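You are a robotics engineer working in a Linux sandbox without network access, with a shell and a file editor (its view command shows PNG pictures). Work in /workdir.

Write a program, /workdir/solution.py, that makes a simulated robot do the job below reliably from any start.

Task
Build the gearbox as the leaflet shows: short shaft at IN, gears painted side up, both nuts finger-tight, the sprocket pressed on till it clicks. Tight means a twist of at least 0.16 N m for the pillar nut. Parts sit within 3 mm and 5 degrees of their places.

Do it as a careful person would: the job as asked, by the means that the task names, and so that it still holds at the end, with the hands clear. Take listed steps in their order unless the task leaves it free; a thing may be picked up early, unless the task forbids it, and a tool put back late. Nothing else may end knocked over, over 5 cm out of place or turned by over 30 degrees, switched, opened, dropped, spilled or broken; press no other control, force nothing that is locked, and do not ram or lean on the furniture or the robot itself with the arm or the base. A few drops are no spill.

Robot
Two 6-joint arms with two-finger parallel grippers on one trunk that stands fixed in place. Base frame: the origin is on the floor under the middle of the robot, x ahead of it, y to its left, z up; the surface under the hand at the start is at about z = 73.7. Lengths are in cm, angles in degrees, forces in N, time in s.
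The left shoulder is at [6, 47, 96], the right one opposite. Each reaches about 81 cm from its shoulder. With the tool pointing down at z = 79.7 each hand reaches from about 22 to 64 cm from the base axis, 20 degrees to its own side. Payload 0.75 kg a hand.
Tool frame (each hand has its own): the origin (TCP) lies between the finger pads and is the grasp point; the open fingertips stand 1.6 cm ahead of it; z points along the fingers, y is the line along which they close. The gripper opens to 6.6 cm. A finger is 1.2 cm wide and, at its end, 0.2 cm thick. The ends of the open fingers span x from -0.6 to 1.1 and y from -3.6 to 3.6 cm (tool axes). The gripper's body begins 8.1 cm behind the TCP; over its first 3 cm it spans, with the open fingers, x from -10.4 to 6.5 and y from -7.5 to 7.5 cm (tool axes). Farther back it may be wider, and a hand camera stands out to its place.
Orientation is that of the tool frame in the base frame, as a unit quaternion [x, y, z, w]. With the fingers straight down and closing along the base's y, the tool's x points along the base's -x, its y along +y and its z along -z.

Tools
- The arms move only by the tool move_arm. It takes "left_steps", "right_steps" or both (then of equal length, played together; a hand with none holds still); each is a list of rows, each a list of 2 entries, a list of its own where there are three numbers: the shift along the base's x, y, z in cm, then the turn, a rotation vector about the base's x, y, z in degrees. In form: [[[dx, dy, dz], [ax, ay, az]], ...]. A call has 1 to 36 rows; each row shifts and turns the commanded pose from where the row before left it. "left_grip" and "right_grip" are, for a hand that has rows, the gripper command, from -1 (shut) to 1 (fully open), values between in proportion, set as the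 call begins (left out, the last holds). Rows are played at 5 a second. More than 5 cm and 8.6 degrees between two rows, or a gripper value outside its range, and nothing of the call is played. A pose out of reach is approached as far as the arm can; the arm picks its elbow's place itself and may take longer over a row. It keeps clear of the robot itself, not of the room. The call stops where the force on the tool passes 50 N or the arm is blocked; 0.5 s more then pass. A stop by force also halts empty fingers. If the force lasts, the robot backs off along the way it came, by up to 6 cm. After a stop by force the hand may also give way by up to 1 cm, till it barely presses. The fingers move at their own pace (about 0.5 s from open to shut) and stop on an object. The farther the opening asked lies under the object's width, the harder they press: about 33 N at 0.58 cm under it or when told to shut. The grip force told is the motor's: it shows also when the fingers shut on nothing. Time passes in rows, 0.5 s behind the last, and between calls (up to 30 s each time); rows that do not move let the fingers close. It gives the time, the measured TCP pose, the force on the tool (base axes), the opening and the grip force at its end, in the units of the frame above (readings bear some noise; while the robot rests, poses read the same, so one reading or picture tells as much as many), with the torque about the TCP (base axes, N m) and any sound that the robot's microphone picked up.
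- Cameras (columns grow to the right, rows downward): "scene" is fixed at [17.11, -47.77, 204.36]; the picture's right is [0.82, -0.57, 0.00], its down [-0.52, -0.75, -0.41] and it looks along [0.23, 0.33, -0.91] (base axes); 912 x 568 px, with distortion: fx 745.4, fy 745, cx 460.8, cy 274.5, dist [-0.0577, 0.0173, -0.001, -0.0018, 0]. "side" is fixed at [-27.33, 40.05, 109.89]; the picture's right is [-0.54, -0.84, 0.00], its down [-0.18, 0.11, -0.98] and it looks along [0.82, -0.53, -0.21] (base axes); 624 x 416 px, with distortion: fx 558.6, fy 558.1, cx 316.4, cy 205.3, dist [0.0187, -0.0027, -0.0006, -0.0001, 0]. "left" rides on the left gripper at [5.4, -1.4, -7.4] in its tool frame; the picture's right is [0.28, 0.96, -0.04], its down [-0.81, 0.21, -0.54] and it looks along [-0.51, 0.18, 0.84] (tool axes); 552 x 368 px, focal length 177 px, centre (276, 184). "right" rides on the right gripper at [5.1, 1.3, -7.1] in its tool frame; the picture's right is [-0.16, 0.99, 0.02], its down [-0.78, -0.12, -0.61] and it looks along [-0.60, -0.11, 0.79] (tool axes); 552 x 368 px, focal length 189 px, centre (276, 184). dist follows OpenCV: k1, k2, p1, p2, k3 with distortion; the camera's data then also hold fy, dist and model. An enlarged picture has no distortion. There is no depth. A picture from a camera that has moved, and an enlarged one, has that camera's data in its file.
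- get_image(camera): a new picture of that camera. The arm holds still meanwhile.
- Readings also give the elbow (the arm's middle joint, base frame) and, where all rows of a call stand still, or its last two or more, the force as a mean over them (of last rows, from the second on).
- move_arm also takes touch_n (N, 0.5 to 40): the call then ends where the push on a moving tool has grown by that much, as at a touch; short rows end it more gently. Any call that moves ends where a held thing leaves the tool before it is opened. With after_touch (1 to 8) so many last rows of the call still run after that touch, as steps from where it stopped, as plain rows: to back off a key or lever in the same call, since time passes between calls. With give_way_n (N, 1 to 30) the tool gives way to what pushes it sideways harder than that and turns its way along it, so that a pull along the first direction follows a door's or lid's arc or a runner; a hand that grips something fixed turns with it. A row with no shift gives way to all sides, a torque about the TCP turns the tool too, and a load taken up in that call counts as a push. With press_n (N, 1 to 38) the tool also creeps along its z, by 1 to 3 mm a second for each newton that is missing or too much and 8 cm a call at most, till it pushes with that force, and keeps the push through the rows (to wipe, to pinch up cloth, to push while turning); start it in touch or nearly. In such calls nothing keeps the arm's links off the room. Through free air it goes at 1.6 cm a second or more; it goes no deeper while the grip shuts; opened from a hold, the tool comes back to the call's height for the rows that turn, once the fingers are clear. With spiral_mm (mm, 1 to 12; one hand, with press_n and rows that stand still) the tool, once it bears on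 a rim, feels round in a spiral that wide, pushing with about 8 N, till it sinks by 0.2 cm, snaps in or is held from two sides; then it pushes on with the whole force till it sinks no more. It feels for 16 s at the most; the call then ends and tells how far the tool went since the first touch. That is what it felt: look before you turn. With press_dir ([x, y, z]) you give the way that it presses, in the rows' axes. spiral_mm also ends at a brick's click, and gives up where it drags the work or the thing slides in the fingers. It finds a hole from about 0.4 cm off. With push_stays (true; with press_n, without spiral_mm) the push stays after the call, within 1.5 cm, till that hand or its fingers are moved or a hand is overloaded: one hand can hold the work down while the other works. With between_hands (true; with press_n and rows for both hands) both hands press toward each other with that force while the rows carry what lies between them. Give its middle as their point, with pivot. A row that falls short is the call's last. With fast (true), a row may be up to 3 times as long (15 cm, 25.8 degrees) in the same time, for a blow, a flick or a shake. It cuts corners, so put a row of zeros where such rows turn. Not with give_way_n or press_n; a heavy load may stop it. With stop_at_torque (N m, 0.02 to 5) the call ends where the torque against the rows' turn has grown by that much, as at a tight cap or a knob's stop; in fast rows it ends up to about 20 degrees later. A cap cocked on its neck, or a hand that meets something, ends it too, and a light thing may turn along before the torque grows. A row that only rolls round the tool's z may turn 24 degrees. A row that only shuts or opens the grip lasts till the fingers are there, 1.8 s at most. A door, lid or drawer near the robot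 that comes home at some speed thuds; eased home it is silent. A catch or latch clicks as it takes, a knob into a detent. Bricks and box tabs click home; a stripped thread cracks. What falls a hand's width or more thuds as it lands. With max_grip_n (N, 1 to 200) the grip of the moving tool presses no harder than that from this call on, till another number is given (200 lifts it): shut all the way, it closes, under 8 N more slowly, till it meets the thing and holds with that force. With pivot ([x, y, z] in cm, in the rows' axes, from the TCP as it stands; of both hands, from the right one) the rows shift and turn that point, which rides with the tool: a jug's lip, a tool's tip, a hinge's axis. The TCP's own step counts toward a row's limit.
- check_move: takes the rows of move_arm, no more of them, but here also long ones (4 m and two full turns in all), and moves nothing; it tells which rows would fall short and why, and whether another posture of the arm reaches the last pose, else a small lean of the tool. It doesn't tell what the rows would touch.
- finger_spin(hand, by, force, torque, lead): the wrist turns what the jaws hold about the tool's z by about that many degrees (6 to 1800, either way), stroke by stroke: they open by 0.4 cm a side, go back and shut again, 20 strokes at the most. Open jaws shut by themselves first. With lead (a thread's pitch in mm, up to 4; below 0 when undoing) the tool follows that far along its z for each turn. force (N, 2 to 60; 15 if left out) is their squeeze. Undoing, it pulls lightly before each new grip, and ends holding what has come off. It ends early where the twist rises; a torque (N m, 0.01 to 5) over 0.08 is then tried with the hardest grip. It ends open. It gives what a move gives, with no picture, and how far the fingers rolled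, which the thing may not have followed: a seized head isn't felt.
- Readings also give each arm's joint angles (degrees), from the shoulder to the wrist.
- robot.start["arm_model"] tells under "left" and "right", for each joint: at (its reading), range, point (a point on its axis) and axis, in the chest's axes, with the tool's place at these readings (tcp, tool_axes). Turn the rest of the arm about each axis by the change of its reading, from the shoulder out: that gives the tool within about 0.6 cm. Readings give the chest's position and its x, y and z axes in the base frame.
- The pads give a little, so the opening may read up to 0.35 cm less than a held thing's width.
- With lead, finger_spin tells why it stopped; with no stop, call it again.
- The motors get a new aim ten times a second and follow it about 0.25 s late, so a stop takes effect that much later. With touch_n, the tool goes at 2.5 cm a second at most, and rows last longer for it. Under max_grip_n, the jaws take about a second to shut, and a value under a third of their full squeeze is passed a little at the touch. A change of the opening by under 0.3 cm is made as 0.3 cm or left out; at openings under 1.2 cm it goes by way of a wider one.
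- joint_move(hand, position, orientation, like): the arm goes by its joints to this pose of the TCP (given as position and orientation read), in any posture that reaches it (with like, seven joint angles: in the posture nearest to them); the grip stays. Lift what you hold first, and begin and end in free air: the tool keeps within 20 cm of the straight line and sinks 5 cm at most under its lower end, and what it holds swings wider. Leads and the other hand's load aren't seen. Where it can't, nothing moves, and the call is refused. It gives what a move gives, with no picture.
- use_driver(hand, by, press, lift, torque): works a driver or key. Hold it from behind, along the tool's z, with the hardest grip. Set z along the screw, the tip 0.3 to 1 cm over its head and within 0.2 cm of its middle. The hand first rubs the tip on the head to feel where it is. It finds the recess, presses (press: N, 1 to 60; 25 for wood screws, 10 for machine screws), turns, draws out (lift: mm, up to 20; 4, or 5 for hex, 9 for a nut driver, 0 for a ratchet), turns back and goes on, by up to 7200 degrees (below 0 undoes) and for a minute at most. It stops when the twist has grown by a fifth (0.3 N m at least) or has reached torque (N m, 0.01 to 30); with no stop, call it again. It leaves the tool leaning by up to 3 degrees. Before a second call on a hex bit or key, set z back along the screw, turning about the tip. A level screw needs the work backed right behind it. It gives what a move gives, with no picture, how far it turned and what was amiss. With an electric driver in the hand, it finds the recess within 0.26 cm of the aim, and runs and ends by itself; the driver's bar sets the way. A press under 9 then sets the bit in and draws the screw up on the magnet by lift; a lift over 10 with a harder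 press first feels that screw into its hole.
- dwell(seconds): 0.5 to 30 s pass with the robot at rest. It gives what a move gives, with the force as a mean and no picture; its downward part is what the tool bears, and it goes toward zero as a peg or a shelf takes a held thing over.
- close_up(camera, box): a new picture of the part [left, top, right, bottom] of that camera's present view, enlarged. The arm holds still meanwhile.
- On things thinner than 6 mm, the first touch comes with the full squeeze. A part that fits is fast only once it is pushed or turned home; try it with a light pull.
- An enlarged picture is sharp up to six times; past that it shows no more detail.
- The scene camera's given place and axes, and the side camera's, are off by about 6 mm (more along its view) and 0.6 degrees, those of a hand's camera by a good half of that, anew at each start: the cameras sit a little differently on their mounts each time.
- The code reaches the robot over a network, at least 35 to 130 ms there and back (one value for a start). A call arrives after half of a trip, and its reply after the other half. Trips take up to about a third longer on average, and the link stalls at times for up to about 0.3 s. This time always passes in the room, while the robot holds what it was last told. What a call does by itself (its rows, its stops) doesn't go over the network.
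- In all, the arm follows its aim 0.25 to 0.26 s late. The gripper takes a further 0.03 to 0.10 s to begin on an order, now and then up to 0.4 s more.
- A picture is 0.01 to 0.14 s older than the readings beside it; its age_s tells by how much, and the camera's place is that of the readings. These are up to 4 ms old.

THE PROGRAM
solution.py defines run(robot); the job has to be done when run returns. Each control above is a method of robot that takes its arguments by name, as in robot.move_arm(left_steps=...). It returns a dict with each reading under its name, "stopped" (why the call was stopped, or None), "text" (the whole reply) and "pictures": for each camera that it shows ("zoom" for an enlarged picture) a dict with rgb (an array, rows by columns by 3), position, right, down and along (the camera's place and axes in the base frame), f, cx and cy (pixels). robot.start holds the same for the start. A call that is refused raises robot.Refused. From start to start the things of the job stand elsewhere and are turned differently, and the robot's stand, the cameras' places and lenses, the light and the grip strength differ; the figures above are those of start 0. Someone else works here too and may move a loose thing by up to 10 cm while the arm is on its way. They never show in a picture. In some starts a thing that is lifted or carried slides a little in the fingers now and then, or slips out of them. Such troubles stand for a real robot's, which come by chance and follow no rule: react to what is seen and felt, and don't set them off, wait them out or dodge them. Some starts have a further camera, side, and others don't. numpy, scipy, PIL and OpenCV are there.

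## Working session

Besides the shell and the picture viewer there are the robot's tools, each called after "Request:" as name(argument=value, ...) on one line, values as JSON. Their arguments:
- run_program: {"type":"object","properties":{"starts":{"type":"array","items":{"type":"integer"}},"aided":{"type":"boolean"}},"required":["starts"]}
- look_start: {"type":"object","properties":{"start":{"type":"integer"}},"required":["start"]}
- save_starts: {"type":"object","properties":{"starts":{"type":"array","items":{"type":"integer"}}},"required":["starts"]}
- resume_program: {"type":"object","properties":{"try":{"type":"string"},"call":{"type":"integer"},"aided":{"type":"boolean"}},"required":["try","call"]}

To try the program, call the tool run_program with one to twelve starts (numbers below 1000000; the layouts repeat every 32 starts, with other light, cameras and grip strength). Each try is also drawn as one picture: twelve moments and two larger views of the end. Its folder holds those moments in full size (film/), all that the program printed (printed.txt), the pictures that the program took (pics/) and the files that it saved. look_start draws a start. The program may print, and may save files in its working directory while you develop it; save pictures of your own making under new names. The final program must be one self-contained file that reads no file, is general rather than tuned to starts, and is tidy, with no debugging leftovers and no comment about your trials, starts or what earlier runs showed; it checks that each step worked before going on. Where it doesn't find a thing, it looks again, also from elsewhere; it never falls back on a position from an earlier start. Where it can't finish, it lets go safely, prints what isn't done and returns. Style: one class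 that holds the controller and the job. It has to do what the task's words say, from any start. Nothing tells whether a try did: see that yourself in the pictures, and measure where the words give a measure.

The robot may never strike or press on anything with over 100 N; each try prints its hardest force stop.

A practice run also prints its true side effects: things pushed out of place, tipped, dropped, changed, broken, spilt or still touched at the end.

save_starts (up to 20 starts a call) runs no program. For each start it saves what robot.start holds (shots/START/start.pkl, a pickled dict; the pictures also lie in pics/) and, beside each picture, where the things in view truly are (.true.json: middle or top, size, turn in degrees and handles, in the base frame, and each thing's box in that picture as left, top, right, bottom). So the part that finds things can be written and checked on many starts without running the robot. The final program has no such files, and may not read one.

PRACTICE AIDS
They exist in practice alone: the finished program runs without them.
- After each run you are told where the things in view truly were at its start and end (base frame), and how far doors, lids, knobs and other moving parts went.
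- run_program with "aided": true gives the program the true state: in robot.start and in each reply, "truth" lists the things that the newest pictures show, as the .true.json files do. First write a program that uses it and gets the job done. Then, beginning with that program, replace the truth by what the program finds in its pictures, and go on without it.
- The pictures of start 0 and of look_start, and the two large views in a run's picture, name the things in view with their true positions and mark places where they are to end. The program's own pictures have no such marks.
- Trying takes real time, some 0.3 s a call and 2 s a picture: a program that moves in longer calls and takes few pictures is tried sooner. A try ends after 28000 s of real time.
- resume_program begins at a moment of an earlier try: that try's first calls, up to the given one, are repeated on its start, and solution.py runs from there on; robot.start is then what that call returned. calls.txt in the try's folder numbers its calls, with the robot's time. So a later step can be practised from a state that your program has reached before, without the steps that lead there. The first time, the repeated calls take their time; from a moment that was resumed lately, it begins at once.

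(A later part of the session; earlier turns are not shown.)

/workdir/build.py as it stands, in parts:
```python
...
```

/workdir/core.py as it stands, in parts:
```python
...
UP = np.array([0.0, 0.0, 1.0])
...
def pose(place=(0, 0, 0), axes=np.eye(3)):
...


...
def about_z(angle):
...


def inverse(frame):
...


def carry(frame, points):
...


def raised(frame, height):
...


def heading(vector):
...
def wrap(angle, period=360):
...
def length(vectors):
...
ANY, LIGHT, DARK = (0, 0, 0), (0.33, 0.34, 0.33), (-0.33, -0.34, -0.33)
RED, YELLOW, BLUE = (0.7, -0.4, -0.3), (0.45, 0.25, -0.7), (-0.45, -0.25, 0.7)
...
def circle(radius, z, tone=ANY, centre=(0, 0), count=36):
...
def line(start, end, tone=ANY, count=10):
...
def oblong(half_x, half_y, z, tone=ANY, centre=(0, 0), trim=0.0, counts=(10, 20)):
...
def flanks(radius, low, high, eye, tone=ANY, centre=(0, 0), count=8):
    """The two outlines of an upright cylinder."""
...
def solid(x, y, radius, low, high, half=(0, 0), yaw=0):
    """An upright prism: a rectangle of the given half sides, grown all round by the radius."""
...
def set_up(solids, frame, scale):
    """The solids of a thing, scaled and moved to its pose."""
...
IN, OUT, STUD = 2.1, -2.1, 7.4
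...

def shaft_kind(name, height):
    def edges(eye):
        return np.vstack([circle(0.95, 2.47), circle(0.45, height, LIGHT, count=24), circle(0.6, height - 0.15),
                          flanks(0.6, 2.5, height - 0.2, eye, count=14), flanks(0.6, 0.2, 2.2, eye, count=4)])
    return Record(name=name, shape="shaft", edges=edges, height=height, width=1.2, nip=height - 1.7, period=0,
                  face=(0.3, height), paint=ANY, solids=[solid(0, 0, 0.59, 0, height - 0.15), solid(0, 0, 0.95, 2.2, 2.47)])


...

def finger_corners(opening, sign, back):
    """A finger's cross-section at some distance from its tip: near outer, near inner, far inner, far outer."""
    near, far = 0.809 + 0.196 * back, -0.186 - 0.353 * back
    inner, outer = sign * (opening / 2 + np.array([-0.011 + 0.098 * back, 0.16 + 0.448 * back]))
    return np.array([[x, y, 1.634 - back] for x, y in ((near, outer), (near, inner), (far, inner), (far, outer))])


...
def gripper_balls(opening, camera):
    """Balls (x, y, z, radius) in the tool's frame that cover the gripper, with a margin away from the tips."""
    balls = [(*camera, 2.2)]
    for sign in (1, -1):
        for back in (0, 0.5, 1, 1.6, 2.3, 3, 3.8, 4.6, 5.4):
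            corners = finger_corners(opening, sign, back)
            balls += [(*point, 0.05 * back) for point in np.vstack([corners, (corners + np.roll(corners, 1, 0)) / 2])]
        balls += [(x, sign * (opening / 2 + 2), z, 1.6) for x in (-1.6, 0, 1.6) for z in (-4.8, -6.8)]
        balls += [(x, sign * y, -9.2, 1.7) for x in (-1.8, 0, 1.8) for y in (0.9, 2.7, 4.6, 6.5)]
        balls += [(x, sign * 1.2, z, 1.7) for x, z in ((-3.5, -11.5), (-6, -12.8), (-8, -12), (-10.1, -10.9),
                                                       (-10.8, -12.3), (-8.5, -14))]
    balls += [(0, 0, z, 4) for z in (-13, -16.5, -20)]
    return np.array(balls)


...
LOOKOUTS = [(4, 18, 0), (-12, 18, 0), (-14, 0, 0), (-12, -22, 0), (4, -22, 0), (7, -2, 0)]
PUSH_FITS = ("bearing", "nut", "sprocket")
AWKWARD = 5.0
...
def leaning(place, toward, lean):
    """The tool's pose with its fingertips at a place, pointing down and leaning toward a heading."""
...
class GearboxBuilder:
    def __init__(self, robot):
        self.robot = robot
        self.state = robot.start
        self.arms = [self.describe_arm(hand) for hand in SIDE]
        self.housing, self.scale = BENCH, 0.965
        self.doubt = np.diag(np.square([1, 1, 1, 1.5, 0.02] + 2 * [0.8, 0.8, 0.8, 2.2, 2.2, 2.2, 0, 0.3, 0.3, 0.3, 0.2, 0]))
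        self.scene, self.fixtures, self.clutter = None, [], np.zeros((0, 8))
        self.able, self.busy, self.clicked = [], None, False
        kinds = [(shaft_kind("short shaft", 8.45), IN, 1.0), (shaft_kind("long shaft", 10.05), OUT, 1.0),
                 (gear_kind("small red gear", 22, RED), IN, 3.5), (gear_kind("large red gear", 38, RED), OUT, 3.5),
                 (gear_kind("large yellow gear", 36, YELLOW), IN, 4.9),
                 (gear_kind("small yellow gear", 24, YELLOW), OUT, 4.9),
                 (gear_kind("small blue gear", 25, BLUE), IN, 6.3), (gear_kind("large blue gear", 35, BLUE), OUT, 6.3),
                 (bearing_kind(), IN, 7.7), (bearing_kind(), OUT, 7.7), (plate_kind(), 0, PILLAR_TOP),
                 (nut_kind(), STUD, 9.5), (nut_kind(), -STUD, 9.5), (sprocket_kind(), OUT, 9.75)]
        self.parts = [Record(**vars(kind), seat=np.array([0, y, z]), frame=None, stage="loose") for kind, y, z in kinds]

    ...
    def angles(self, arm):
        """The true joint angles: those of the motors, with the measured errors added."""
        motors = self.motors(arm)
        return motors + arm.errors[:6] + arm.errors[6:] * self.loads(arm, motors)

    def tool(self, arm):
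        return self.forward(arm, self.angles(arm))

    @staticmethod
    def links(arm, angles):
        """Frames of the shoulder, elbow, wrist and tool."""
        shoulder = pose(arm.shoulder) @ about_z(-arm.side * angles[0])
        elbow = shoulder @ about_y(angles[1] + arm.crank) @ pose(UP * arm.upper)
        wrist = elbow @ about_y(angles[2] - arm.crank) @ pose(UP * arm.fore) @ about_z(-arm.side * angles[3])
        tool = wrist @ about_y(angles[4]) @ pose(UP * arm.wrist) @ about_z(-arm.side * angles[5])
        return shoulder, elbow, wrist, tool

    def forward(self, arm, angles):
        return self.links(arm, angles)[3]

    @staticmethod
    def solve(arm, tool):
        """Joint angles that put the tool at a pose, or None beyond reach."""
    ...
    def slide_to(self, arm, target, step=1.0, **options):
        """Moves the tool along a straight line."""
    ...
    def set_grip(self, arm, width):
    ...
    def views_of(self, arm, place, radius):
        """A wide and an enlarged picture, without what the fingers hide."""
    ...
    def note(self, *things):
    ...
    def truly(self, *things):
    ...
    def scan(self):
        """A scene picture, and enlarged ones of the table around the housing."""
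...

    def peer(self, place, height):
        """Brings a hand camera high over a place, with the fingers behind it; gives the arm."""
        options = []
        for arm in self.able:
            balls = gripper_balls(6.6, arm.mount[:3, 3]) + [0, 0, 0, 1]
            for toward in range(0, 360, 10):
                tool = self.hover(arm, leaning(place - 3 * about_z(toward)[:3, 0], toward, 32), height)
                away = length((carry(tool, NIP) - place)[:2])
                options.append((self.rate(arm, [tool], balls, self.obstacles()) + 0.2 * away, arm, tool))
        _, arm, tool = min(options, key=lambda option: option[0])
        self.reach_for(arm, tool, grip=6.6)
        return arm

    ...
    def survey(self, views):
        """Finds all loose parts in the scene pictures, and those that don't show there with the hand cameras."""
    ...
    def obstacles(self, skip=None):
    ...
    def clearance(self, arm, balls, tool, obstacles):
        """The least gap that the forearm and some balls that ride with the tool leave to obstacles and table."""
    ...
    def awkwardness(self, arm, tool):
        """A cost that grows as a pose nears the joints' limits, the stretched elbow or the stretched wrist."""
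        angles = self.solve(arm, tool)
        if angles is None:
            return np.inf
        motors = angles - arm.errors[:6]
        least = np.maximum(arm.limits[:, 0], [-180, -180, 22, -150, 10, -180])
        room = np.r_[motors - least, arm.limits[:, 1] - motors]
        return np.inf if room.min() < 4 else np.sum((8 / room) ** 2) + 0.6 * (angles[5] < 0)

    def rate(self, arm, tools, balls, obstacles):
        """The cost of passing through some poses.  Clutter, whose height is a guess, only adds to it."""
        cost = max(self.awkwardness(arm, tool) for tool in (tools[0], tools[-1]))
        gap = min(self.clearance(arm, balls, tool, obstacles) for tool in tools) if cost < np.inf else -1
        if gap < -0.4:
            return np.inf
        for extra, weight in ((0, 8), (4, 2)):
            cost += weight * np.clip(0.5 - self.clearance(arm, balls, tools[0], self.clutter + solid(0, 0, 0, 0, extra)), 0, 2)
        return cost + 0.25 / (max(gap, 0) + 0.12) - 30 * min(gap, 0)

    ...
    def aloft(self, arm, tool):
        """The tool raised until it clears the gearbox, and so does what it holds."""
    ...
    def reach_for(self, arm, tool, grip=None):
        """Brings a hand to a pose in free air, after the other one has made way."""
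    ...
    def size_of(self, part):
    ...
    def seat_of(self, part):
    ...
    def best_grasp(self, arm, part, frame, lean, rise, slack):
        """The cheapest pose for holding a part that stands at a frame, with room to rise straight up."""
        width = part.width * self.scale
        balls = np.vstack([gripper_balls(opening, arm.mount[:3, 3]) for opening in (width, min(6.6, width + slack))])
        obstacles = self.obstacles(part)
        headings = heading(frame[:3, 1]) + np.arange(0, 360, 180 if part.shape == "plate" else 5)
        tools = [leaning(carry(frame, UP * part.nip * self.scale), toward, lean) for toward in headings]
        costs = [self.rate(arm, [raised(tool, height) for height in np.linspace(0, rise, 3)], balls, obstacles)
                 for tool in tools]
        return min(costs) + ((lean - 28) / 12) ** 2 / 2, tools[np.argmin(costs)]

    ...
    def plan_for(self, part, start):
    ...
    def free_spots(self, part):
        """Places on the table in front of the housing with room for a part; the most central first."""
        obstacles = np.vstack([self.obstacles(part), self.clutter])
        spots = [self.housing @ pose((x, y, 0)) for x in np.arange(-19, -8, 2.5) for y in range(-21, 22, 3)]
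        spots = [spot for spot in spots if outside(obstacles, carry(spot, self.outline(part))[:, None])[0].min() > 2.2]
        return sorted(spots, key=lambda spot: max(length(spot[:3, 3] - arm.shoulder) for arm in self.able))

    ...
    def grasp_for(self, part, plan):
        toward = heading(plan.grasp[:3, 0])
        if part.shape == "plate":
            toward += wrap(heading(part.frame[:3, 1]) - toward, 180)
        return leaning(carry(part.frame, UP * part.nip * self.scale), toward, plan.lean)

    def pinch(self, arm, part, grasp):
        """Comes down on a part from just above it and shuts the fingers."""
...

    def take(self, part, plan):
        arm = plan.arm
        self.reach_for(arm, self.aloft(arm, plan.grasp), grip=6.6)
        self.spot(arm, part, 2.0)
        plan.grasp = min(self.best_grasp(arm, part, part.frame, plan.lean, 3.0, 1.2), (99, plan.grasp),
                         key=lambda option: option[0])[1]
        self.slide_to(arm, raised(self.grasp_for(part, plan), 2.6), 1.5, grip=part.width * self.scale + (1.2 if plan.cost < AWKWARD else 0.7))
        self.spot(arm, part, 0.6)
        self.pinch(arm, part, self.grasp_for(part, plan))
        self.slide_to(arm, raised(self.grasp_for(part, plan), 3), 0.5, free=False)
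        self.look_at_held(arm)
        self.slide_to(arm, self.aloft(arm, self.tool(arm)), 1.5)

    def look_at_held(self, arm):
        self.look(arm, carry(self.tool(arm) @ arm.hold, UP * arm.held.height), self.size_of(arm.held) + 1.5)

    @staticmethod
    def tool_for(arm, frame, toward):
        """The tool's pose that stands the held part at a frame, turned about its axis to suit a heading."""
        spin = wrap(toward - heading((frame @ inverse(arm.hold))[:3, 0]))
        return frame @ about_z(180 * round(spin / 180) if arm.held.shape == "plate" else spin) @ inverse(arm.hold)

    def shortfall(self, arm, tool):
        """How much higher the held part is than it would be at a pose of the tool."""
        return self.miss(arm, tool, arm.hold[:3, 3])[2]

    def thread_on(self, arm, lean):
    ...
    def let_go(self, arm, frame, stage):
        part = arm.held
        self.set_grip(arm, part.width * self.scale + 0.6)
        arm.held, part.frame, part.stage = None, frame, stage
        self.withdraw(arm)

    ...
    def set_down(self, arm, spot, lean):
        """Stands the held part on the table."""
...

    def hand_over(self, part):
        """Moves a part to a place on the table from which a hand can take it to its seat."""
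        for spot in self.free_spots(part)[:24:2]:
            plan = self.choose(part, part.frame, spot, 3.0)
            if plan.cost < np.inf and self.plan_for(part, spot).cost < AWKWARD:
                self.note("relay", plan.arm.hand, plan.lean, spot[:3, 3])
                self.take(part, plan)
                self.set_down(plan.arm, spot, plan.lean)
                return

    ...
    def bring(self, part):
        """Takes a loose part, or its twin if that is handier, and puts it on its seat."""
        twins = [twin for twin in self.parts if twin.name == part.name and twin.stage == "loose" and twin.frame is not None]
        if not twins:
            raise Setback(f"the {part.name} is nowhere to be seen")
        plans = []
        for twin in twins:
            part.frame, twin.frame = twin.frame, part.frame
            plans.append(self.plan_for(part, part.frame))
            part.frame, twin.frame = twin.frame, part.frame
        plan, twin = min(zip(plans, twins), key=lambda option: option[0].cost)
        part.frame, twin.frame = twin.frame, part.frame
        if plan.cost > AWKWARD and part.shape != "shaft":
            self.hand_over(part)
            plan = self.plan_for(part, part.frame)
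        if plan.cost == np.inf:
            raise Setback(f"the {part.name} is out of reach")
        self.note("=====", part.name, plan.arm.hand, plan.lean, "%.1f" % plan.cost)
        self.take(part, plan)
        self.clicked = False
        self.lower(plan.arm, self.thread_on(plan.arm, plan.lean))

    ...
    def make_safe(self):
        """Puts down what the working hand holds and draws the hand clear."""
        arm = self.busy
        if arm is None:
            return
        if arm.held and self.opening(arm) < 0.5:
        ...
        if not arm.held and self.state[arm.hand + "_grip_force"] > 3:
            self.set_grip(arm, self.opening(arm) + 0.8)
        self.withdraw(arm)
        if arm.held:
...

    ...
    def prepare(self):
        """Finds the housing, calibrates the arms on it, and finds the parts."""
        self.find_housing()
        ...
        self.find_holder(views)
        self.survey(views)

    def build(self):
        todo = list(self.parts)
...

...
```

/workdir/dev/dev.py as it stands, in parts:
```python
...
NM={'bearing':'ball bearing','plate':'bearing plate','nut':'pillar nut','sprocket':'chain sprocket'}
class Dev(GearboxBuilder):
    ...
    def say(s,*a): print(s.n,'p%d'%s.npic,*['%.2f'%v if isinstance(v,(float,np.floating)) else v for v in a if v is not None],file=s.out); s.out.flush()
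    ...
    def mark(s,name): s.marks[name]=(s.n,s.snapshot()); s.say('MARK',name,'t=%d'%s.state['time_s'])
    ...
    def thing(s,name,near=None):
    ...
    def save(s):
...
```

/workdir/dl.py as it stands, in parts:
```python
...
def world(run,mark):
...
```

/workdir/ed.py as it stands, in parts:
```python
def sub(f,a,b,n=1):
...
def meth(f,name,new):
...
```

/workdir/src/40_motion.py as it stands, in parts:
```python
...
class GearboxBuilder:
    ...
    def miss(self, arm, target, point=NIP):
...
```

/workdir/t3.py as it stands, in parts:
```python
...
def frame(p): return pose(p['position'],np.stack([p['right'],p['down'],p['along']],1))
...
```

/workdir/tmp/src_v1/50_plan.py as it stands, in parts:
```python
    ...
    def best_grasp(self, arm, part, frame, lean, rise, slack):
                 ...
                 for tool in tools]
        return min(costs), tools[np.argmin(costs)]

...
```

View /workdir/tmp/a.png

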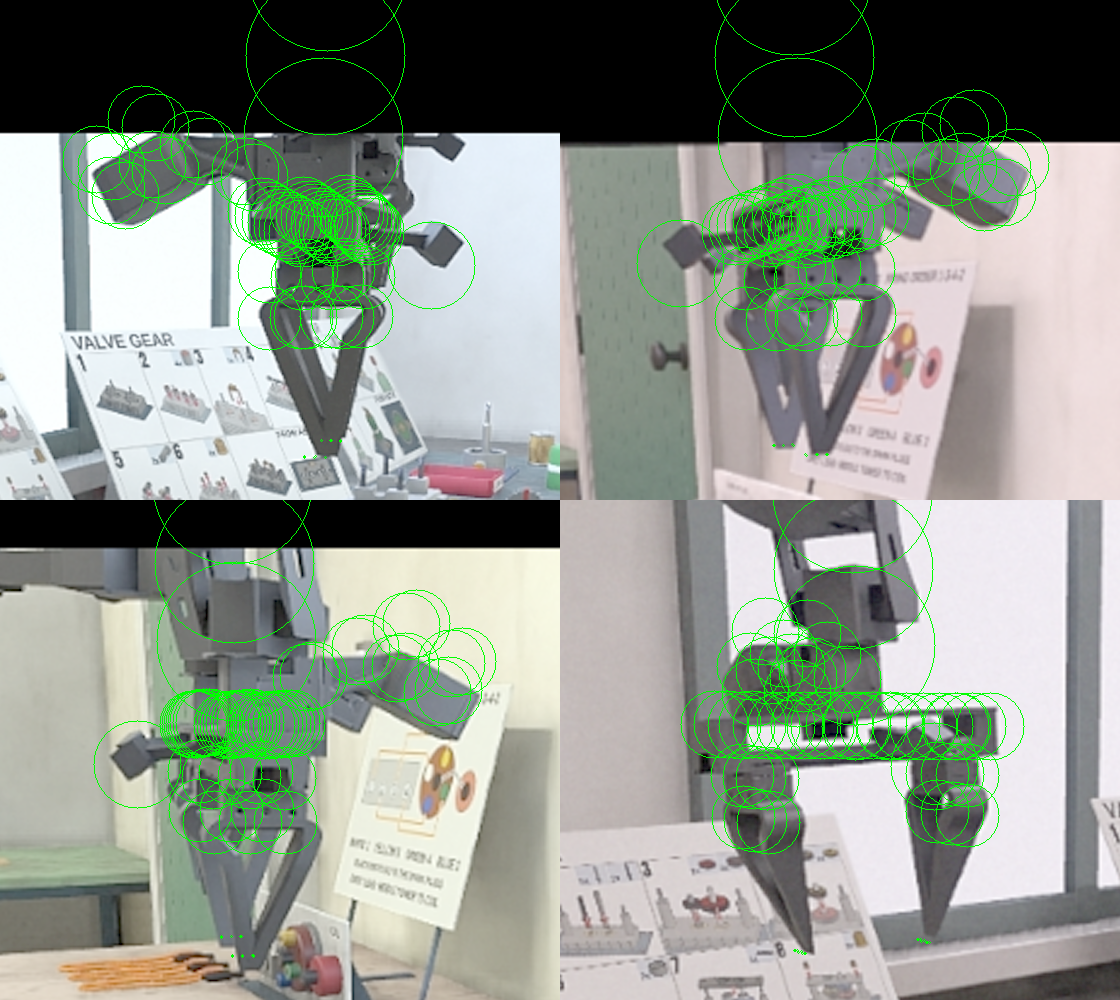

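```bash
cd /workdir && python3 - <<'E'
from ed import *
sub('50','room.min() < 4 else','room.min() < 2.5 else')
sub('30','balls = [(*camera, 2.2)]','balls = [(*camera, 1.9)]')
sub('30','''[(x, sign * y, -9.2, 1.7) for x in (-1.8, 0, 1.8) for y in (0.9, 2.7, 4.6, 6.5)]''','''[(x * (1.9 - 0.1 * y), sign * y, -9.2, 1.7) for x in (-1, 0, 1) for y in (0.9, 2.7, 4.6, 6.5)]''')
E
python3 build.py; cat > t31.py <<'E'
import dl,numpy as np,core,sys,time
from core import *
for run in ('024_start14','023_start14','022_start14'):
  r,g=dl.world(run,'p0'); p=max(g.parts[11:13],key=lambda p:p.frame[0,3]); g.note=lambda *a:0
  ob=g.obstacles(p); print(g.arms[0].errors[:6], g.housing[2,3])
  for nip,shift,op in ((.7,0,2.6),(1.1,0,2.6),(1.1,0.4,2.6)):
        res=[]
        for arm in g.able:
            B=np.vstack([gripper_balls(o,arm.mount[:3,3]) for o in (1.3,op)])
            for lean in list(range(-30,-17,1))+list(range(20,31,1)):
                for h in range(-180,180,5):
                    T=leaning(carry(p.frame,UP*nip*g.scale)+np.sign(lean)*shift*about_z(h)[:3,0],h,lean); a=g.awkwardness(arm,T)
                    if a<99: res.append((round(float(g.clearance(arm,B,T,ob)),2),arm.hand,lean,h,round(float(a),1)))
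        res.sort(reverse=True); print(nip,shift,op,[max(x for x in res if x[2]==l) for l in (-21,-23,-25,-27) if any(x[2]==l for x in res)],[x for x in res if x[2]>0][:1])
E
python3 t31.py
```

```text
[ 0.2   0.09  0.32 -2.04  0.88  2.3 ] 74.0978688672286
0.7 0 2.6 [(-0.54, 'left', -25, 145, 6.7), (-0.78, 'left', -27, 155, 3.6)] [(-0.76, 'left', 24, -25, 11.5)]
1.1 0 2.6 [(-0.5, 'left', -25, 155, 10.3), (-0.78, 'left', -27, 155, 3.1)] [(-0.62, 'left', 23, -45, 12.0)]
1.1 0.4 2.6 [(-0.42, 'left', -27, 155, 6.1)] [(-0.54, 'left', 25, -25, 11.4)]
[ 0.12  0.14  0.29 -2.03  0.89  2.28] 74.06673093035849
0.7 0 2.6 [(-0.54, 'left', -25, 145, 6.2), (-0.78, 'left', -27, 155, 3.5)] [(-0.76, 'left', 24, -25, 10.5)]
1.1 0 2.6 [(-0.49, 'left', -25, 155, 9.4), (-0.78, 'left', -27, 155, 2.9)] [(-0.62, 'left', 23, -45, 11.1)]
1.1 0.4 2.6 [(-0.42, 'left', -27, 155, 5.7)] [(-0.54, 'left', 25, -25, 10.5)]
[ 0.13  0.06  0.5  -2.04  0.78  2.34] 74.12827645952258
0.7 0 2.6 [(-0.54, 'left', -25, 145, 5.8), (-0.77, 'left', -27, 155, 3.3)] [(-0.75, 'left', 24, -25, 9.7)]
1.1 0 2.6 [(-0.49, 'left', -25, 155, 8.5), (-0.77, 'left', -27, 155, 2.8)] [(-0.63, 'left', 23, -45, 10.1)]
1.1 0.4 2.6 [(-0.41, 'left', -27, 155, 5.3)] [(-0.53, 'left', 25, -25, 9.6)]
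```

```bash
cd /workdir && python3 - <<'E'
from ed import *
f='src/30_models.py'; s=open(f).read()
a=s.index('def shaft_kind'); b=s.index('def finger_corners')
s=s[:a]+'''def variant(kind, **changes):
    return Record(**{**vars(kind), **changes})


# A kind of part is gripped across its `width` at the height `nip`, with one of its `leans` (the best first).  It looks
# the same every `period` degrees (0: all round), and shows its `paint` on the ring `face` (radius, height).  If it has
# fallen over, it is righted by a `roll` about the closing line and let go at the height `drop`.
STANDING = Record(paint=ANY, period=0, leans=(30, 24, 35, 17, 40, 10, 46, 53, 60), roll=0, drop=0)


def shaft_kind(name, height):
    def edges(eye):
        return np.vstack([circle(0.95, 2.47), circle(0.45, height, LIGHT, count=24), circle(0.6, height - 0.15),
                          flanks(0.6, 2.5, height - 0.2, eye, count=14), flanks(0.6, 0.2, 2.2, eye, count=4)])
    return variant(STANDING, name=name, shape="shaft", edges=edges, height=height, width=1.2, nip=height - 1.7,
                   face=(0.3, height), solids=[solid(0, 0, 0.59, 0, height - 0.15), solid(0, 0, 0.95, 2.2, 2.47)])


def gear_kind(name, teeth, tone):
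    rows = np.vstack([circle(0.07 * teeth - 0.214, 1.11, tone, count=48), circle(0.96, 1.25, np.negative(tone)),
                      circle(0.722, 1.4, DARK, count=24)])
    return variant(STANDING, name=name, shape="gear", edges=lambda eye: rows, height=1.4, width=0.14 * teeth, nip=0.55,
                   face=(0.035 * teeth + 0.39, 1.11), paint=tone,
                   solids=[solid(0, 0, 0.07 * teeth + 0.12, 0.3, 1.1), solid(0, 0, 0.95, 0, 1.25)])


def bearing_kind():
    rows = np.vstack([circle(1.4, 1.16), circle(1.166, 1.3, DARK), circle(0.904, 1.3, LIGHT),
                      circle(0.62, 1.2, DARK, count=24)])
    return variant(STANDING, name="bearing", shape="bearing", edges=lambda eye: rows, height=1.3, width=2.8, nip=0.5,
                   face=(1.28, 1.3), solids=[solid(0, 0, 1.4, 0, 1.16)])


def plate_kind():
    rows = np.vstack([oblong(2.08, 8.56, 1.2, LIGHT, trim=0.2, counts=(8, 30))]
                     + [circle(1.505, 1.2, DARK, (0, y), 30) for y in (IN, OUT)]
                     + [circle(0.585, 1.2, DARK, (0, y), 20) for y in (STUD, -STUD)])
    return variant(STANDING, name="plate", shape="plate", edges=lambda eye: rows, height=1.2, width=4.2, nip=0.5,
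                   period=180, face=(0.3, 1.2), solids=[solid(0, 0, 0, 0, 1.2, (2.1, 8.6))])


def nut_kind():
    rows = np.vstack([circle(0.622, 1.4, LIGHT), circle(0.397, 1.4, DARK), circle(0.845, 0.1, YELLOW)])
    return variant(STANDING, name="nut", shape="nut", edges=lambda eye: rows, height=1.4, width=1.5, nip=0.7,
                   face=(0.51, 1.4), paint=YELLOW, solids=[solid(0, 0, 0.72, 0.3, 1.35), solid(0, 0, 0.84, 0, 0.1)])


def sprocket_kind():
    rows = [circle(0.72, 1.5, DARK, count=20), circle(1.171, 1.5, LIGHT, count=28)]
    for angle in np.arange(14) * 360 / 14:
        for ends, count in (([[1.75, -0.32, 0.5], [2.05, -0.22, 0.5]], 2), ([[2.32, -0.1, 0.4], [2.32, 0.1, 0.4]], 1),
                            ([[2.05, 0.22, 0.5], [1.75, 0.32, 0.5]], 2)):
            rows.append(line(*carry(about_z(angle), ends), ANY, count))
    rows = np.vstack(rows)
    return variant(STANDING, name="sprocket", shape="sprocket", edges=lambda eye: rows, height=1.5, width=2.5, nip=0.85,
                   period=360 / 14, face=(1.45, 0.5), solids=[solid(0, 0, 2.3, 0, 0.4), solid(0, 0, 1.25, 0, 1.4)])


'''+s[b:]
open(f,'w').write(s)
sub('40','PUSH_FITS =','BACK_LEANS = (-25, -32, -40)\nPUSH_FITS =')
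sub('50','''180 if part.shape == "plate" else 5)''','''part.period if part.period >= 180 else 5)''')
sub('50','return min(costs) + ((lean - 28) / 12) ** 2 / 2, tools','return min(costs), tools')
sub('50','if gap < -0.4:','if gap < -0.9:')
meth('50','choose','''
    def choose(self, part, start, end, rise, relay=False):
        """The hand and lean that best suit both a part's place and the place that it is to go to."""
        options = [Record(cost=np.inf)]
        leans, roll = (STANDING.leans + BACK_LEANS, 0) if relay else (part.leans, part.roll)
        for rank, lean in enumerate(leans):
            for arm in self.able if min(option.cost for option in options) > 0.1 * rank ** 2 + 0.8 else ():
                taking, grasp = self.best_grasp(arm, part, start, lean, 3.0, 1.2)
                if taking < np.inf:
                    placing = self.best_grasp(arm, part.guises[0] if roll else part, end, lean + roll, rise, 0.6)[0]
                    options.append(Record(cost=taking + 1.5 * placing + 0.1 * rank ** 2,
                                          arm=arm, lean=lean, roll=roll, grasp=grasp, end=end))
        return min(options, key=lambda option: option.cost)
''')
sub('47','def peer(self, place, height):','def peer(self, place, height, arms=None):')
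sub('47','''        for arm in self.able:
            balls''','''        for arm in arms or self.able:
            balls''')
meth('60','take','''
    def take(self, part, plan):
        """Picks a part up.  A tool that leans backward has its camera underneath, so it looks from above first."""
        arm, sighted = plan.arm, plan.lean > 0
        if sighted:
            self.reach_for(arm, self.aloft(arm, plan.grasp), grip=6.6)
        else:
            self.peer(part.frame[:3, 3], 14, [arm])
        self.spot(arm, part, 2.0)
        cost, grasp = self.best_grasp(arm, part, part.frame, plan.lean, 3.0, 1.2)
        plan.grasp = grasp if cost < np.inf else plan.grasp
        if not sighted:
            self.reach_for(arm, self.aloft(arm, plan.grasp))
        opening = part.width * self.scale + (1.2 if cost < AWKWARD else 0.8)
        self.slide_to(arm, raised(self.grasp_for(part, plan), 2.6), 1.5, grip=opening)
        if sighted:
            self.spot(arm, part, 0.6)
        self.pinch(arm, part, self.grasp_for(part, plan))
        self.slide_to(arm, raised(self.grasp_for(part, plan), 3), 0.5, free=False)
        if sighted and not part.roll:
            self.look_at_held(arm)
        self.slide_to(arm, self.aloft(arm, self.tool(arm)), 1.5)
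        if plan.roll:
            vars(part).update(vars(part.guises[0]))
            arm.hold = inverse(leaning(UP * part.nip * self.scale, 0, plan.lean + plan.roll))
''')
sub('60','''        if part.shape == "plate":
            toward +=''','''        if part.period >= 180:
            toward +=''')
meth('60','tool_for','''
    @staticmethod
    def tool_for(arm, frame, toward):
        """The tool's pose that stands the held part at a frame, turned about its axis to suit a heading."""
        spin, period = wrap(toward - heading((frame @ inverse(arm.hold))[:3, 0])), arm.held.period
        return frame @ about_z(period * round(spin / period) if period >= 180 else spin) @ inverse(arm.hold)
''')
sub('60','self.set_grip(arm, part.width * self.scale + 0.6)','self.set_grip(arm, self.opening(arm) + 0.8)')
meth('60','hand_over','''
    def relay(self, part):
        """Moves a part to a place on the table from which a hand can take it to its seat."""
        for spot in self.free_spots(part)[:36:3]:
            plan = self.choose(part, part.frame, spot, 3.0, relay=True)
            if plan.cost < np.inf and self.plan_for(part, spot).cost < AWKWARD:
                self.note("relay", part.name, plan.arm.hand, plan.lean, "%.1f" % plan.cost, spot[:3, 3])
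                self.take(part, plan)
                self.set_down(plan.arm, spot, plan.lean)
                return
''')
sub('70','self.hand_over(part)','self.relay(part)')
sub('50','''spots = [self.housing @ pose((x, y, 0)) for x in np.arange(-19, -8, 2.5) for y in range(-21, 22, 3)]''','''spots = [self.housing @ pose((x, y, 0)) @ about_z(yaw)
                 for x in np.arange(-19, -8, 2.5) for y in range(-21, 22, 3) for yaw in (0, 180)]''')
sub('40','''Record(**vars(kind), seat=np.array([0, y, z]), frame=None, stage="loose") for kind, y, z in kinds]''','''variant(kind, guises=[kind], seat=np.array([0, y, z]), frame=None, stage="loose")
                      for kind, y, z in kinds]''')
sub('70','''    def build(self):''','''    def fetch_early(self):
        """Moves to the front those parts that the growing gearbox would put out of reach."""
        for index, part in enumerate(self.parts):
            if part.shape == "shaft" or part.frame is None:
                continue
            now = self.choose(part, part.frame, part.frame, 3.0, relay=True).cost
            self.fixtures.append(np.vstack([set_up(each.solids, self.seat_of(each), self.scale)
                                            for each in self.parts[:index]]))
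            later = self.choose(part, part.frame, part.frame, 3.0, relay=True).cost
            self.fixtures.pop()
            self.note("early", part.name, "%.1f %.1f" % (now, later))
            if later > now + 2 * AWKWARD:
                try:
                    self.relay(part)
                except (Setback, self.robot.Refused) as setback:
                    self.note("SETBACK", setback)
                    self.make_safe()

    def build(self):''')
sub('70','''        self.survey(views)
''','''        self.survey(views)
        self.fetch_early()
''')
E
python3 build.py; cat > t31.py <<'E'
import dl,numpy as np,core,sys,time,glob
from core import *
for run in sorted(glob.glob('runs/024*'))+['runs/022_start0','runs/023_start3','runs/023_start11']:
  r,g=dl.world(run,'p0'); L=[]; g.note=lambda *a:L.append(a); g.take=g.set_down=lambda *a:0; t=time.time(); g.fetch_early()
  print(run,'%.0f s'%(time.time()-t),[l[1:] for l in L if l[0]=='relay' or float(l[2].split()[1])>6])
E
python3 t31.py
```

```text
runs/024_start12 33 s []
runs/024_start13 16 s [('sprocket', '2.7 9.4')]
runs/024_start14 22 s [('nut', '75.0 inf'), ('nut', 'left', 24, '32.6', array([31.02, -4.91, 74.1 ]))]
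runs/024_start2 42 s [('nut', '24.4 24.4')]
runs/024_start4 18 s [('sprocket', '3.5 12.0')]
runs/024_start6 27 s []
runs/024_start7 28 s [('bearing', '6.3 6.3')]
runs/024_start8 42 s []
runs/022_start0 30 s [('small red gear', '9.8 9.8')]
runs/023_start3 38 s [('nut', '23.5 23.5')]
runs/023_start11 30 s []
```

```bash
cd /workdir && python3 - <<'E'
from ed import *
meth('70','fetch_early','''
    def fetch_early(self):
        """Moves to the front those parts that the growing gearbox would put out of reach."""
        for index, part in enumerate(self.parts):
            if part.shape == "shaft" or part.frame is None or length((part.frame - self.housing)[:2, 3]) > 16:
                continue
            self.fixtures.append(np.vstack([set_up(each.solids, self.seat_of(each), self.scale)
                                            for each in self.parts[:index]]))
            gain = self.choose(part, part.frame, part.frame, 3.0, relay=True).cost - 2 * AWKWARD
            self.fixtures.pop()
            if gain > 0 and gain > self.choose(part, part.frame, part.frame, 3.0, relay=True).cost:
                try:
                    self.relay(part)
                except (Setback, self.robot.Refused) as setback:
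                    self.note("SETBACK", setback)
                    self.make_safe()
''')
E
cat > dev/fall.py <<'E'
def run(robot):
    x=Dev(robot)
    try:
        x.prepare(); x.mark('p0'); k=int(abs(x.state['right_position'][0]*100))%2
        for i,roll,drop in ((11,-90,.4),(12,-125,5.5),(13,-115,3.6),(2,-115,3.6),(4,-115,3.6),(6,-115,3.6),(8,-90,1.1),(0,-90,-5.6),(1,-60,0)):
            p=x.parts[i]
            try:
                p.roll,p.leans=roll,(44,38)
                small=variant(x.parts[3],frame=None) if i<2 else p
                spots=([] if i<2 else [p.frame])+x.free_spots(small)[:48:6]
                plan=None
                for s in spots:
                    plan=x.choose(p,p.frame,raised(s,drop),3.0)
                    if plan.cost<8: break
                x.say('=====',p.name,plan and plan.cost)
                if not plan or plan.cost>8: p.roll,p.leans=0,STANDING.leans; continue
                x.take(p,plan); arm=plan.arm
                tool=x.best_grasp(arm,p,plan.end,plan.lean+roll,3.0,.6)[1]
                x.reach_for(arm,x.aloft(arm,tool)); x.slide_to(arm,raised(tool,1.5),1.5); x.slide_to(arm,raised(tool,-.2),.3,free=False)
                x.say('before',x.truly(p,s),x.miss(arm,tool))
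                x.let_go(arm,s,'loose'); x.say('after',x.truly(p,s))
                t=x.thing(NM.get(p.name,p.name),s[:3,3]); c=np.array(t['centre']); c[2]=s[2,3]
                if length(c-s[:3,3])>20: continue
                p.frame=pose(c); a=x.peer(c,14); x.views_of(a,c+UP,7 if i<2 else x.size_of(p)+2.3); x.say('PEER',p.name,x.thing(NM.get(p.name,p.name),c))
            except Setback as e:
                x.say('SETBACK',e); vars(p).update(vars(p.guises[0])); x.make_safe()
        x.say('SCAN'); x.scan(); x.mark('fallen')
    except Exception: traceback.print_exc()
    x.save()
E
python3 build.py fall
```

```text
(no output)
```

Request:
run_program(starts=[14,32,37,3,42], aided=true)

```text
start 14: the program ran to its end; ended at 557 s after 256 calls; force stops 0; side effects: none; picture: runs/025_start14/film.png
truly, at the start (base frame, cm): short shaft middle [63.6, 21.9, 78.7], turned -102.0 degrees; long shaft middle [62.4, 16.6, 79.5], turned -102.0 degrees; small red gear middle [52.6, 16.8, 74.9], turned -54.0 degrees; large red gear middle [44.7, -13.8, 74.9], turned 50.0 degrees; large yellow gear middle [49.7, -23.6, 74.9], turned -132.0 degrees; small yellow gear middle [59.2, -7.6, 74.9], turned -23.0 degrees; small blue gear middle [49.8, 25.0, 74.9], turned -107.0 degrees; large blue gear middle [30.6, -10.8, 74.9], turned 123.0 degrees; ball bearing middle [55.8, -30.1, 74.9], turned -77.0 degrees; ball bearing middle [42.3, -1.7, 74.9], turned -22.0 degrees; bearing plate middle [34.6, 6.3, 74.8], turned -108.0 degrees; pillar nut middle [36.3, 27.0, 74.9], turned 52.0 degrees; pillar nut middle [59.3, 4.7, 74.9], turned 33.0 degrees; chain sprocket middle [44.8, 10.1, 75.0], turned -118.0 degrees; oil pipe middle [29.2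, -32.9, 77.7], turned -102.0 degrees; tappet bucket middle [38.3, -30.1, 75.6], turned -76.0 degrees
truly, at the end (base frame, cm): short shaft middle [38.5, -17.2, 75.1], turned 43.0 degrees; long shaft middle [40.8, 22.3, 75.0], turned 129.0 degrees; small red gear middle [51.7, 16.8, 74.9], turned -24.0 degrees; large red gear middle [44.7, -13.8, 74.9], turned 50.0 degrees; large yellow gear middle [45.3, -22.9, 74.9], turned 78.0 degrees; small yellow gear middle [59.2, -7.6, 74.9], turned -23.0 degrees; small blue gear middle [46.1, 23.3, 74.9], turned 59.0 degrees; large blue gear middle [30.6, -10.8, 74.9], turned 123.0 degrees; ball bearing middle [55.8, -30.1, 74.9], turned -77.0 degrees; ball bearing middle [42.0, -1.8, 75.6], turned 98.0 degrees; bearing plate middle [34.6, 6.3, 74.8], turned -108.0 degrees; pillar nut middle [36.0, 27.1, 75.0], turned -47.0 degrees; pillar nut middle [59.3, 4.7, 74.9], turned 33.0 degrees; chain sprocket middle [44.6, 11.5, 75.0], turned -65.0 degrees; oil pipe middle [29.2, -32.9, 77.7], turned -102.0 degrees; tappet bucket middle [34.2, -37.2, 75.6], turned -72.0 degrees

start 32: the program ran to its end; ended at 462 s after 219 calls; force stops 0; side effects: none; picture: runs/025_start32/film.png
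truly, at the start (base frame, cm): short shaft middle [57.1, 19.8, 78.1], turned -83.0 degrees; long shaft middle [57.8, 14.6, 78.9], turned -83.0 degrees; small red gear middle [55.0, 10.4, 74.4], turned 148.0 degrees; large red gear middle [38.1, -11.3, 74.4], turned -75.0 degrees; large yellow gear middle [45.5, 12.2, 74.4], turned 136.0 degrees; small yellow gear middle [45.2, -13.9, 74.4], turned -45.0 degrees; small blue gear middle [62.2, -22.5, 74.4], turned -50.0 degrees; large blue gear middle [44.7, -24.5, 74.4], turned -99.0 degrees; ball bearing middle [51.4, 17.2, 74.4], turned 104.0 degrees; ball bearing middle [53.8, -30.3, 74.4], turned 38.0 degrees; bearing plate middle [39.6, 3.8, 74.3], turned -81.0 degrees; pillar nut middle [59.9, -16.9, 74.4], turned 128.0 degrees; pillar nut middle [44.4, 1.1, 74.4], turned 175.0 degrees; chain sprocket middle [33.0, 6.0, 74.4], turned 137.0 degrees; oil pipe middle [43.1, -43.2, 76.8], turned -83.0 degrees
truly, at the end (base frame, cm):

start 37: the program ran to its end; ended at 557 s after 260 calls; force stops 0; side effects: none; picture: runs/025_start37/film.png
truly, at the start (base frame, cm): short shaft middle [50.8, 14.5, 78.5], turned -90.0 degrees; long shaft middle [50.8, 20.1, 79.3], turned -90.0 degrees; small red gear middle [43.9, -16.8, 74.6], turned -157.0 degrees; large red gear middle [32.3, -20.0, 74.6], turned 18.0 degrees; large yellow gear middle [38.9, 13.3, 74.6], turned 30.0 degrees; small yellow gear middle [45.9, 12.8, 74.6], turned -86.0 degrees; small blue gear middle [42.8, 21.5, 74.6], turned -72.0 degrees; large blue gear middle [24.8, -21.2, 74.6], turned -69.0 degrees; ball bearing middle [39.4, -26.7, 74.6], turned -25.0 degrees; ball bearing middle [52.3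, -8.7, 74.6], turned 3.0 degrees; bearing plate middle [28.7, 1.7, 74.5], turned 81.0 degrees; pillar nut middle [38.9, 19.6, 74.6], turned 46.0 degrees; pillar nut middle [31.3, 15.4, 74.6], turned 60.0 degrees; chain sprocket middle [33.3, -11.6, 74.7], turned 173.0 degrees; tappet bucket middle [36.5, -35.0, 75.2], turned -49.0 degrees; tappet bucket middle [44.2, -34.1, 75.2], turned -88.0 degrees
truly, at the end (base frame, cm): short shaft middle [50.8, 14.5, 78.5], turned -93.0 degrees; long shaft middle [26.1, -15.4, 74.8], turned -148.0 degrees; small red gear middle [41.0, -14.6, 75.4], turned -120.0 degrees; large red gear middle [32.3, -20.0, 74.6], turned 18.0 degrees; large yellow gear middle [38.2, 16.6, 74.6], turned 125.0 degrees; small yellow gear middle [45.9, 12.8, 74.6], turned -86.0 degrees; small blue gear middle [41.5, 20.7, 74.6], turned -6.0 degrees; large blue gear middle [24.8, -21.2, 74.6], turned -69.0 degrees; ball bearing middle [39.2, -26.5, 75.3], turned -155.0 degrees; ball bearing middle [52.3, -8.7, 74.6], turned 3.0 degrees; bearing plate middle [28.7, 1.7, 74.5], turned 81.0 degrees; pillar nut middle [36.8, 20.5, 74.7], turned -54.0 degrees; pillar nut middle [26.2, 16.4, 74.6], turned 23.0 degrees; chain sprocket middle [35.3, -13.2, 74.7], turned 91.0 degrees; oil pipe middle [28.9, -40.8, 77.2], turned -90.0 degrees; tappet bucket middle [36.5, -35.0, 75.2], turned -49.0 degrees

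start 3: the program ran to its end; ended at 384 s after 179 calls; force stops 0; side effects: none; picture: runs/025_start3/film.png
truly, at the start (base frame, cm): short shaft middle [58.4, 12.0, 78.3], turned -84.0 degrees; long shaft middle [57.8, 17.6, 79.1], turned -84.0 degrees; small red gear middle [43.7, -14.5, 74.4], turned -7.0 degrees; large red gear middle [37.6, 19.3, 74.4], turned -154.0 degrees; large yellow gear middle [43.6, -33.4, 74.4], turned 95.0 degrees; small yellow gear middle [42.6, -23.2, 74.4], turned 155.0 degrees; small blue gear middle [39.3, 10.8, 74.4], turned -152.0 degrees; large blue gear middle [63.5, -14.0, 74.4], turned -88.0 degrees; ball bearing middle [53.1, -28.4, 74.3], turned -156.0 degrees; ball bearing middle [44.5, 19.0, 74.3], turned 157.0 degrees; bearing plate middle [38.9, -1.8, 74.3], turned -107.0 degrees; pillar nut middle [58.0, -21.1, 74.4], turned -14.0 degrees; pillar nut middle [32.9, 9.6, 74.4], turned 15.0 degrees; chain sprocket middle [47.4, 13.1, 74.4], turned -20.0 degrees; orange plug lead middle [55.9, 49.4, 74.0]
truly, at the end (base frame, cm): short shaft middle [37.1, -17.2, 74.5], turned 46.0 degrees; long shaft middle [57.8, 17.6, 79.1], turned -84.0 degrees; small red gear middle [43.7, -14.5, 74.4], turned -7.0 degrees; large red gear middle [37.6, 19.3, 74.4], turned -154.0 degrees; large yellow gear middle [43.6, -33.4, 74.4], turned 95.0 degrees; small yellow gear middle [42.6, -23.2, 74.4], turned 155.0 degrees; small blue gear middle [39.3, 10.8, 74.4], turned -152.0 degrees; large blue gear middle [63.5, -14.0, 74.4], turned -88.0 degrees; ball bearing middle [53.1, -28.4, 74.3], turned -156.0 degrees; ball bearing middle [44.3, 18.5, 75.1], turned 101.0 degrees; bearing plate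 middle [38.9, -1.8, 74.3], turned -107.0 degrees; pillar nut middle [58.0, -21.1, 74.4], turned -14.0 degrees; pillar nut middle [32.8, 9.1, 74.4], turned -67.0 degrees; chain sprocket middle [47.7, 15.5, 74.4], turned -166.0 degrees

start 42: the program ran to its end; ended at 590 s after 266 calls; force stops 0; side effects: none; picture: runs/025_start42/film.png
truly, at the start (base frame, cm): short shaft middle [54.6, 22.9, 78.9], turned -89.0 degrees; long shaft middle [54.7, 17.3, 79.7], turned -89.0 degrees; small red gear middle [37.8, 4.1, 75.0], turned 8.0 degrees; large red gear middle [47.0, -23.3, 75.0], turned -142.0 degrees; large yellow gear middle [47.4, -13.2, 75.0], turned -22.0 degrees; small yellow gear middle [56.4, 11.3, 75.0], turned -5.0 degrees; small blue gear middle [43.3, 24.4, 75.0], turned 42.0 degrees; large blue gear middle [39.4, -10.0, 75.0], turned -132.0 degrees; ball bearing middle [56.9, -9.6, 75.0], turned -3.0 degrees; ball bearing middle [42.6, 17.9, 75.0], turned 72.0 degrees; bearing plate middle [31.1, 5.3, 74.9], turned -105.0 degrees; pillar nut middle [37.0, 24.6, 75.0], turned 59.0 degrees; pillar nut middle [58.3, -20.1, 75.0], turned -178.0 degrees; chain sprocket middle [29.6, -32.1, 75.1], turned -38.0 degrees; oil pipe middle [34.0, -38.5, 77.4], turned -89.0 degrees; tappet bucket middle [40.7, -35.7, 75.6], turned -37.0 degrees
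truly, at the end (base frame, cm):
```

```bash
cd /workdir; for d in runs/025*; do echo "## $d"; cat $d/printed.txt; grep -E "=====|SETBACK|relay|before|PEER|SCAN" $d/out.txt | sed "s/{'name': '[a-z ]*', //; s/'size.*'yaw'/yaw/; s/'foot.*//; s/'centre': //; s/  */ /g" | awk '/=====/{printf "\n%s %s %s|",$4,$5,$NF; next} /before/{for(i=1;i<=NF;i++) if($i~/^t[0-9]/) printf "%s|",$i; next} {printf "%s|",$0}' | cut -c1-170; done
```

```text
## runs/025_start14
70 p46 relay nut left 24 32.2 [31.12 -4.83 74.08]|78 p50 SETBACK the fingers don't get down beside the nut|
nut 3.40 3.40|t90|98 p56 PEER nut [36.0, 27.1, 75.0], yaw: -47.0, 'tilt': 92, |
nut inf inf|
sprocket 2.07 2.07|t114|117 p62 PEER sprocket [44.6, 11.5, 75.0], yaw: -65.0, 'tilt': 180, |
small red 1.39|t115|137 p68 PEER small red gear [51.7, 16.8, 74.9], yaw: -24.0, 'tilt': 180, |
large yellow 2.03|t114|158 p74 PEER large yellow gear [45.3, -22.9, 74.9], yaw: 78.0, 'tilt': 180, |
small blue 1.27|t115|177 p80 PEER small blue gear [46.1, 23.3, 74.9], yaw: 59.0, 'tilt': 180, |
bearing 3.12 3.12|t89|197 p86 PEER bearing [42.0, -1.8, 75.6], yaw: 98.0, 'tilt': 90, |
short shaft 2.54|t90|219 p92 PEER short shaft [38.5, -17.2, 75.1], yaw: 43.0, 'tilt': 93, |
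long shaft 0.56|t59|239 p98 PEER long shaft [40.8, 22.3, 75.0], yaw: 129.0, 'tilt': 93, |239 p98 SCAN|
## runs/025_start3

nut 3.42 3.42|t90|102 p60 PEER nut [32.8, 9.1, 74.4], yaw: -67.0, 'tilt': 96, |
nut 15.81 15.81|
sprocket 4.90 4.90|t115|120 p66 PEER sprocket [47.7, 15.5, 74.4], yaw: -166.0, 'tilt': 180, |
small red 9.67|
large yellow 10.25|
small blue 11.41|
bearing 2.95 2.95|t90|140 p72 PEER bearing [44.3, 18.5, 75.1], yaw: 101.0, 'tilt': 90, |
short shaft 2.80|t90|162 p78 PEER short shaft [37.1, -17.2, 74.5], yaw: 46.0, 'tilt': 93, |
long shaft inf|162 p78 SCAN|
## runs/025_start32

nut 4.47 4.47|t90|86 p50 PEER nut [44.5, 0.6, 74.4], yaw: 90.0, 'tilt': 98, |
nut 2.38 2.38|t125|107 p56 PEER nut [66.9, -16.9, 74.4], yaw: -153.0, 'tilt': 94, |
sprocket 2.43 2.43|t115|127 p62 PEER sprocket [34.0, 5.6, 75.4], yaw: -88.0, 'tilt': 121, |
small red inf|
large yellow 6.59|133 p66 SETBACK the large yellow gear is not where it was|
small blue 4.64|t0|154 p72 PEER small blue gear [62.2, -22.5, 74.4], yaw: -50.0, 'tilt': 0, |
bearing 2.82 2.82|t0|173 p78 PEER bearing [51.4, 17.2, 74.4], yaw: 104.0, 'tilt': 0, |
short shaft 1.00|t0|
long shaft 0.54|t0|204 p86 SCAN|
## runs/025_start37

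nut 3.66 3.66|t90|88 p51 PEER nut [38.8, 19.2, 74.7], yaw: -92.0, 'tilt': 94, |
nut 2.24 2.24|t125|110 p57 PEER nut [26.2, 16.4, 74.6], yaw: 23.0, 'tilt': 180, |
sprocket 2.10 2.10|t114|129 p63 PEER sprocket [35.3, -13.2, 74.7], yaw: 91.0, 'tilt': 180, |
small red 2.00|t115|147 p69 PEER small red gear [41.0, -14.6, 75.4], yaw: -120.0, 'tilt': 90, |
large yellow 2.36|t114|167 p75 PEER large yellow gear [38.9, 13.2, 77.7], yaw: 144.0, 'tilt': 114, |
small blue 1.43|t0|188 p81 PEER small blue gear [41.5, 20.7, 74.6], yaw: -6.0, 'tilt': 180, |
bearing 3.47 3.47|t90|208 p87 PEER bearing [39.2, -26.5, 75.3], yaw: -155.0, 'tilt': 90, |
short shaft 2.79|221 p91 SETBACK the fingers don't get down beside the short shaft|
long shaft 0.87|t59|244 p97 PEER long shaft [26.1, -15.4, 74.8], yaw: -148.0, 'tilt': 93, |244 p97 SCAN|
## runs/025_start42

nut 4.27 4.27|t90|92 p54 PEER nut [58.3, -20.3, 75.1], yaw: 86.0, 'tilt': 92, |
nut 1.47 1.47|t122|113 p60 PEER nut [37.4, 26.7, 75.1], yaw: 119.0, 'tilt': 92, |
sprocket 2.42 2.42|t115|134 p66 PEER sprocket [32.5, -31.9, 75.1], yaw: 174.0, 'tilt': 180, |
small red 3.65|t115|156 p72 PEER small red gear [38.0, 2.8, 75.0], yaw: 87.0, 'tilt': 180, |
large yellow 4.35|t115|176 p78 PEER large yellow gear [45.4, -13.5, 75.0], yaw: 122.0, 'tilt': 180, |
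small blue 6.00|t115|197 p84 PEER small blue gear [43.2, 24.3, 77.9], yaw: -76.0, 'tilt': 115, |
bearing 5.00 5.00|t0|216 p90 PEER bearing [56.9, -9.6, 75.0], yaw: -3.0, 'tilt': 0, |
short shaft 2.16|t0|
long shaft 0.48|t0|247 p98 SCAN|
```

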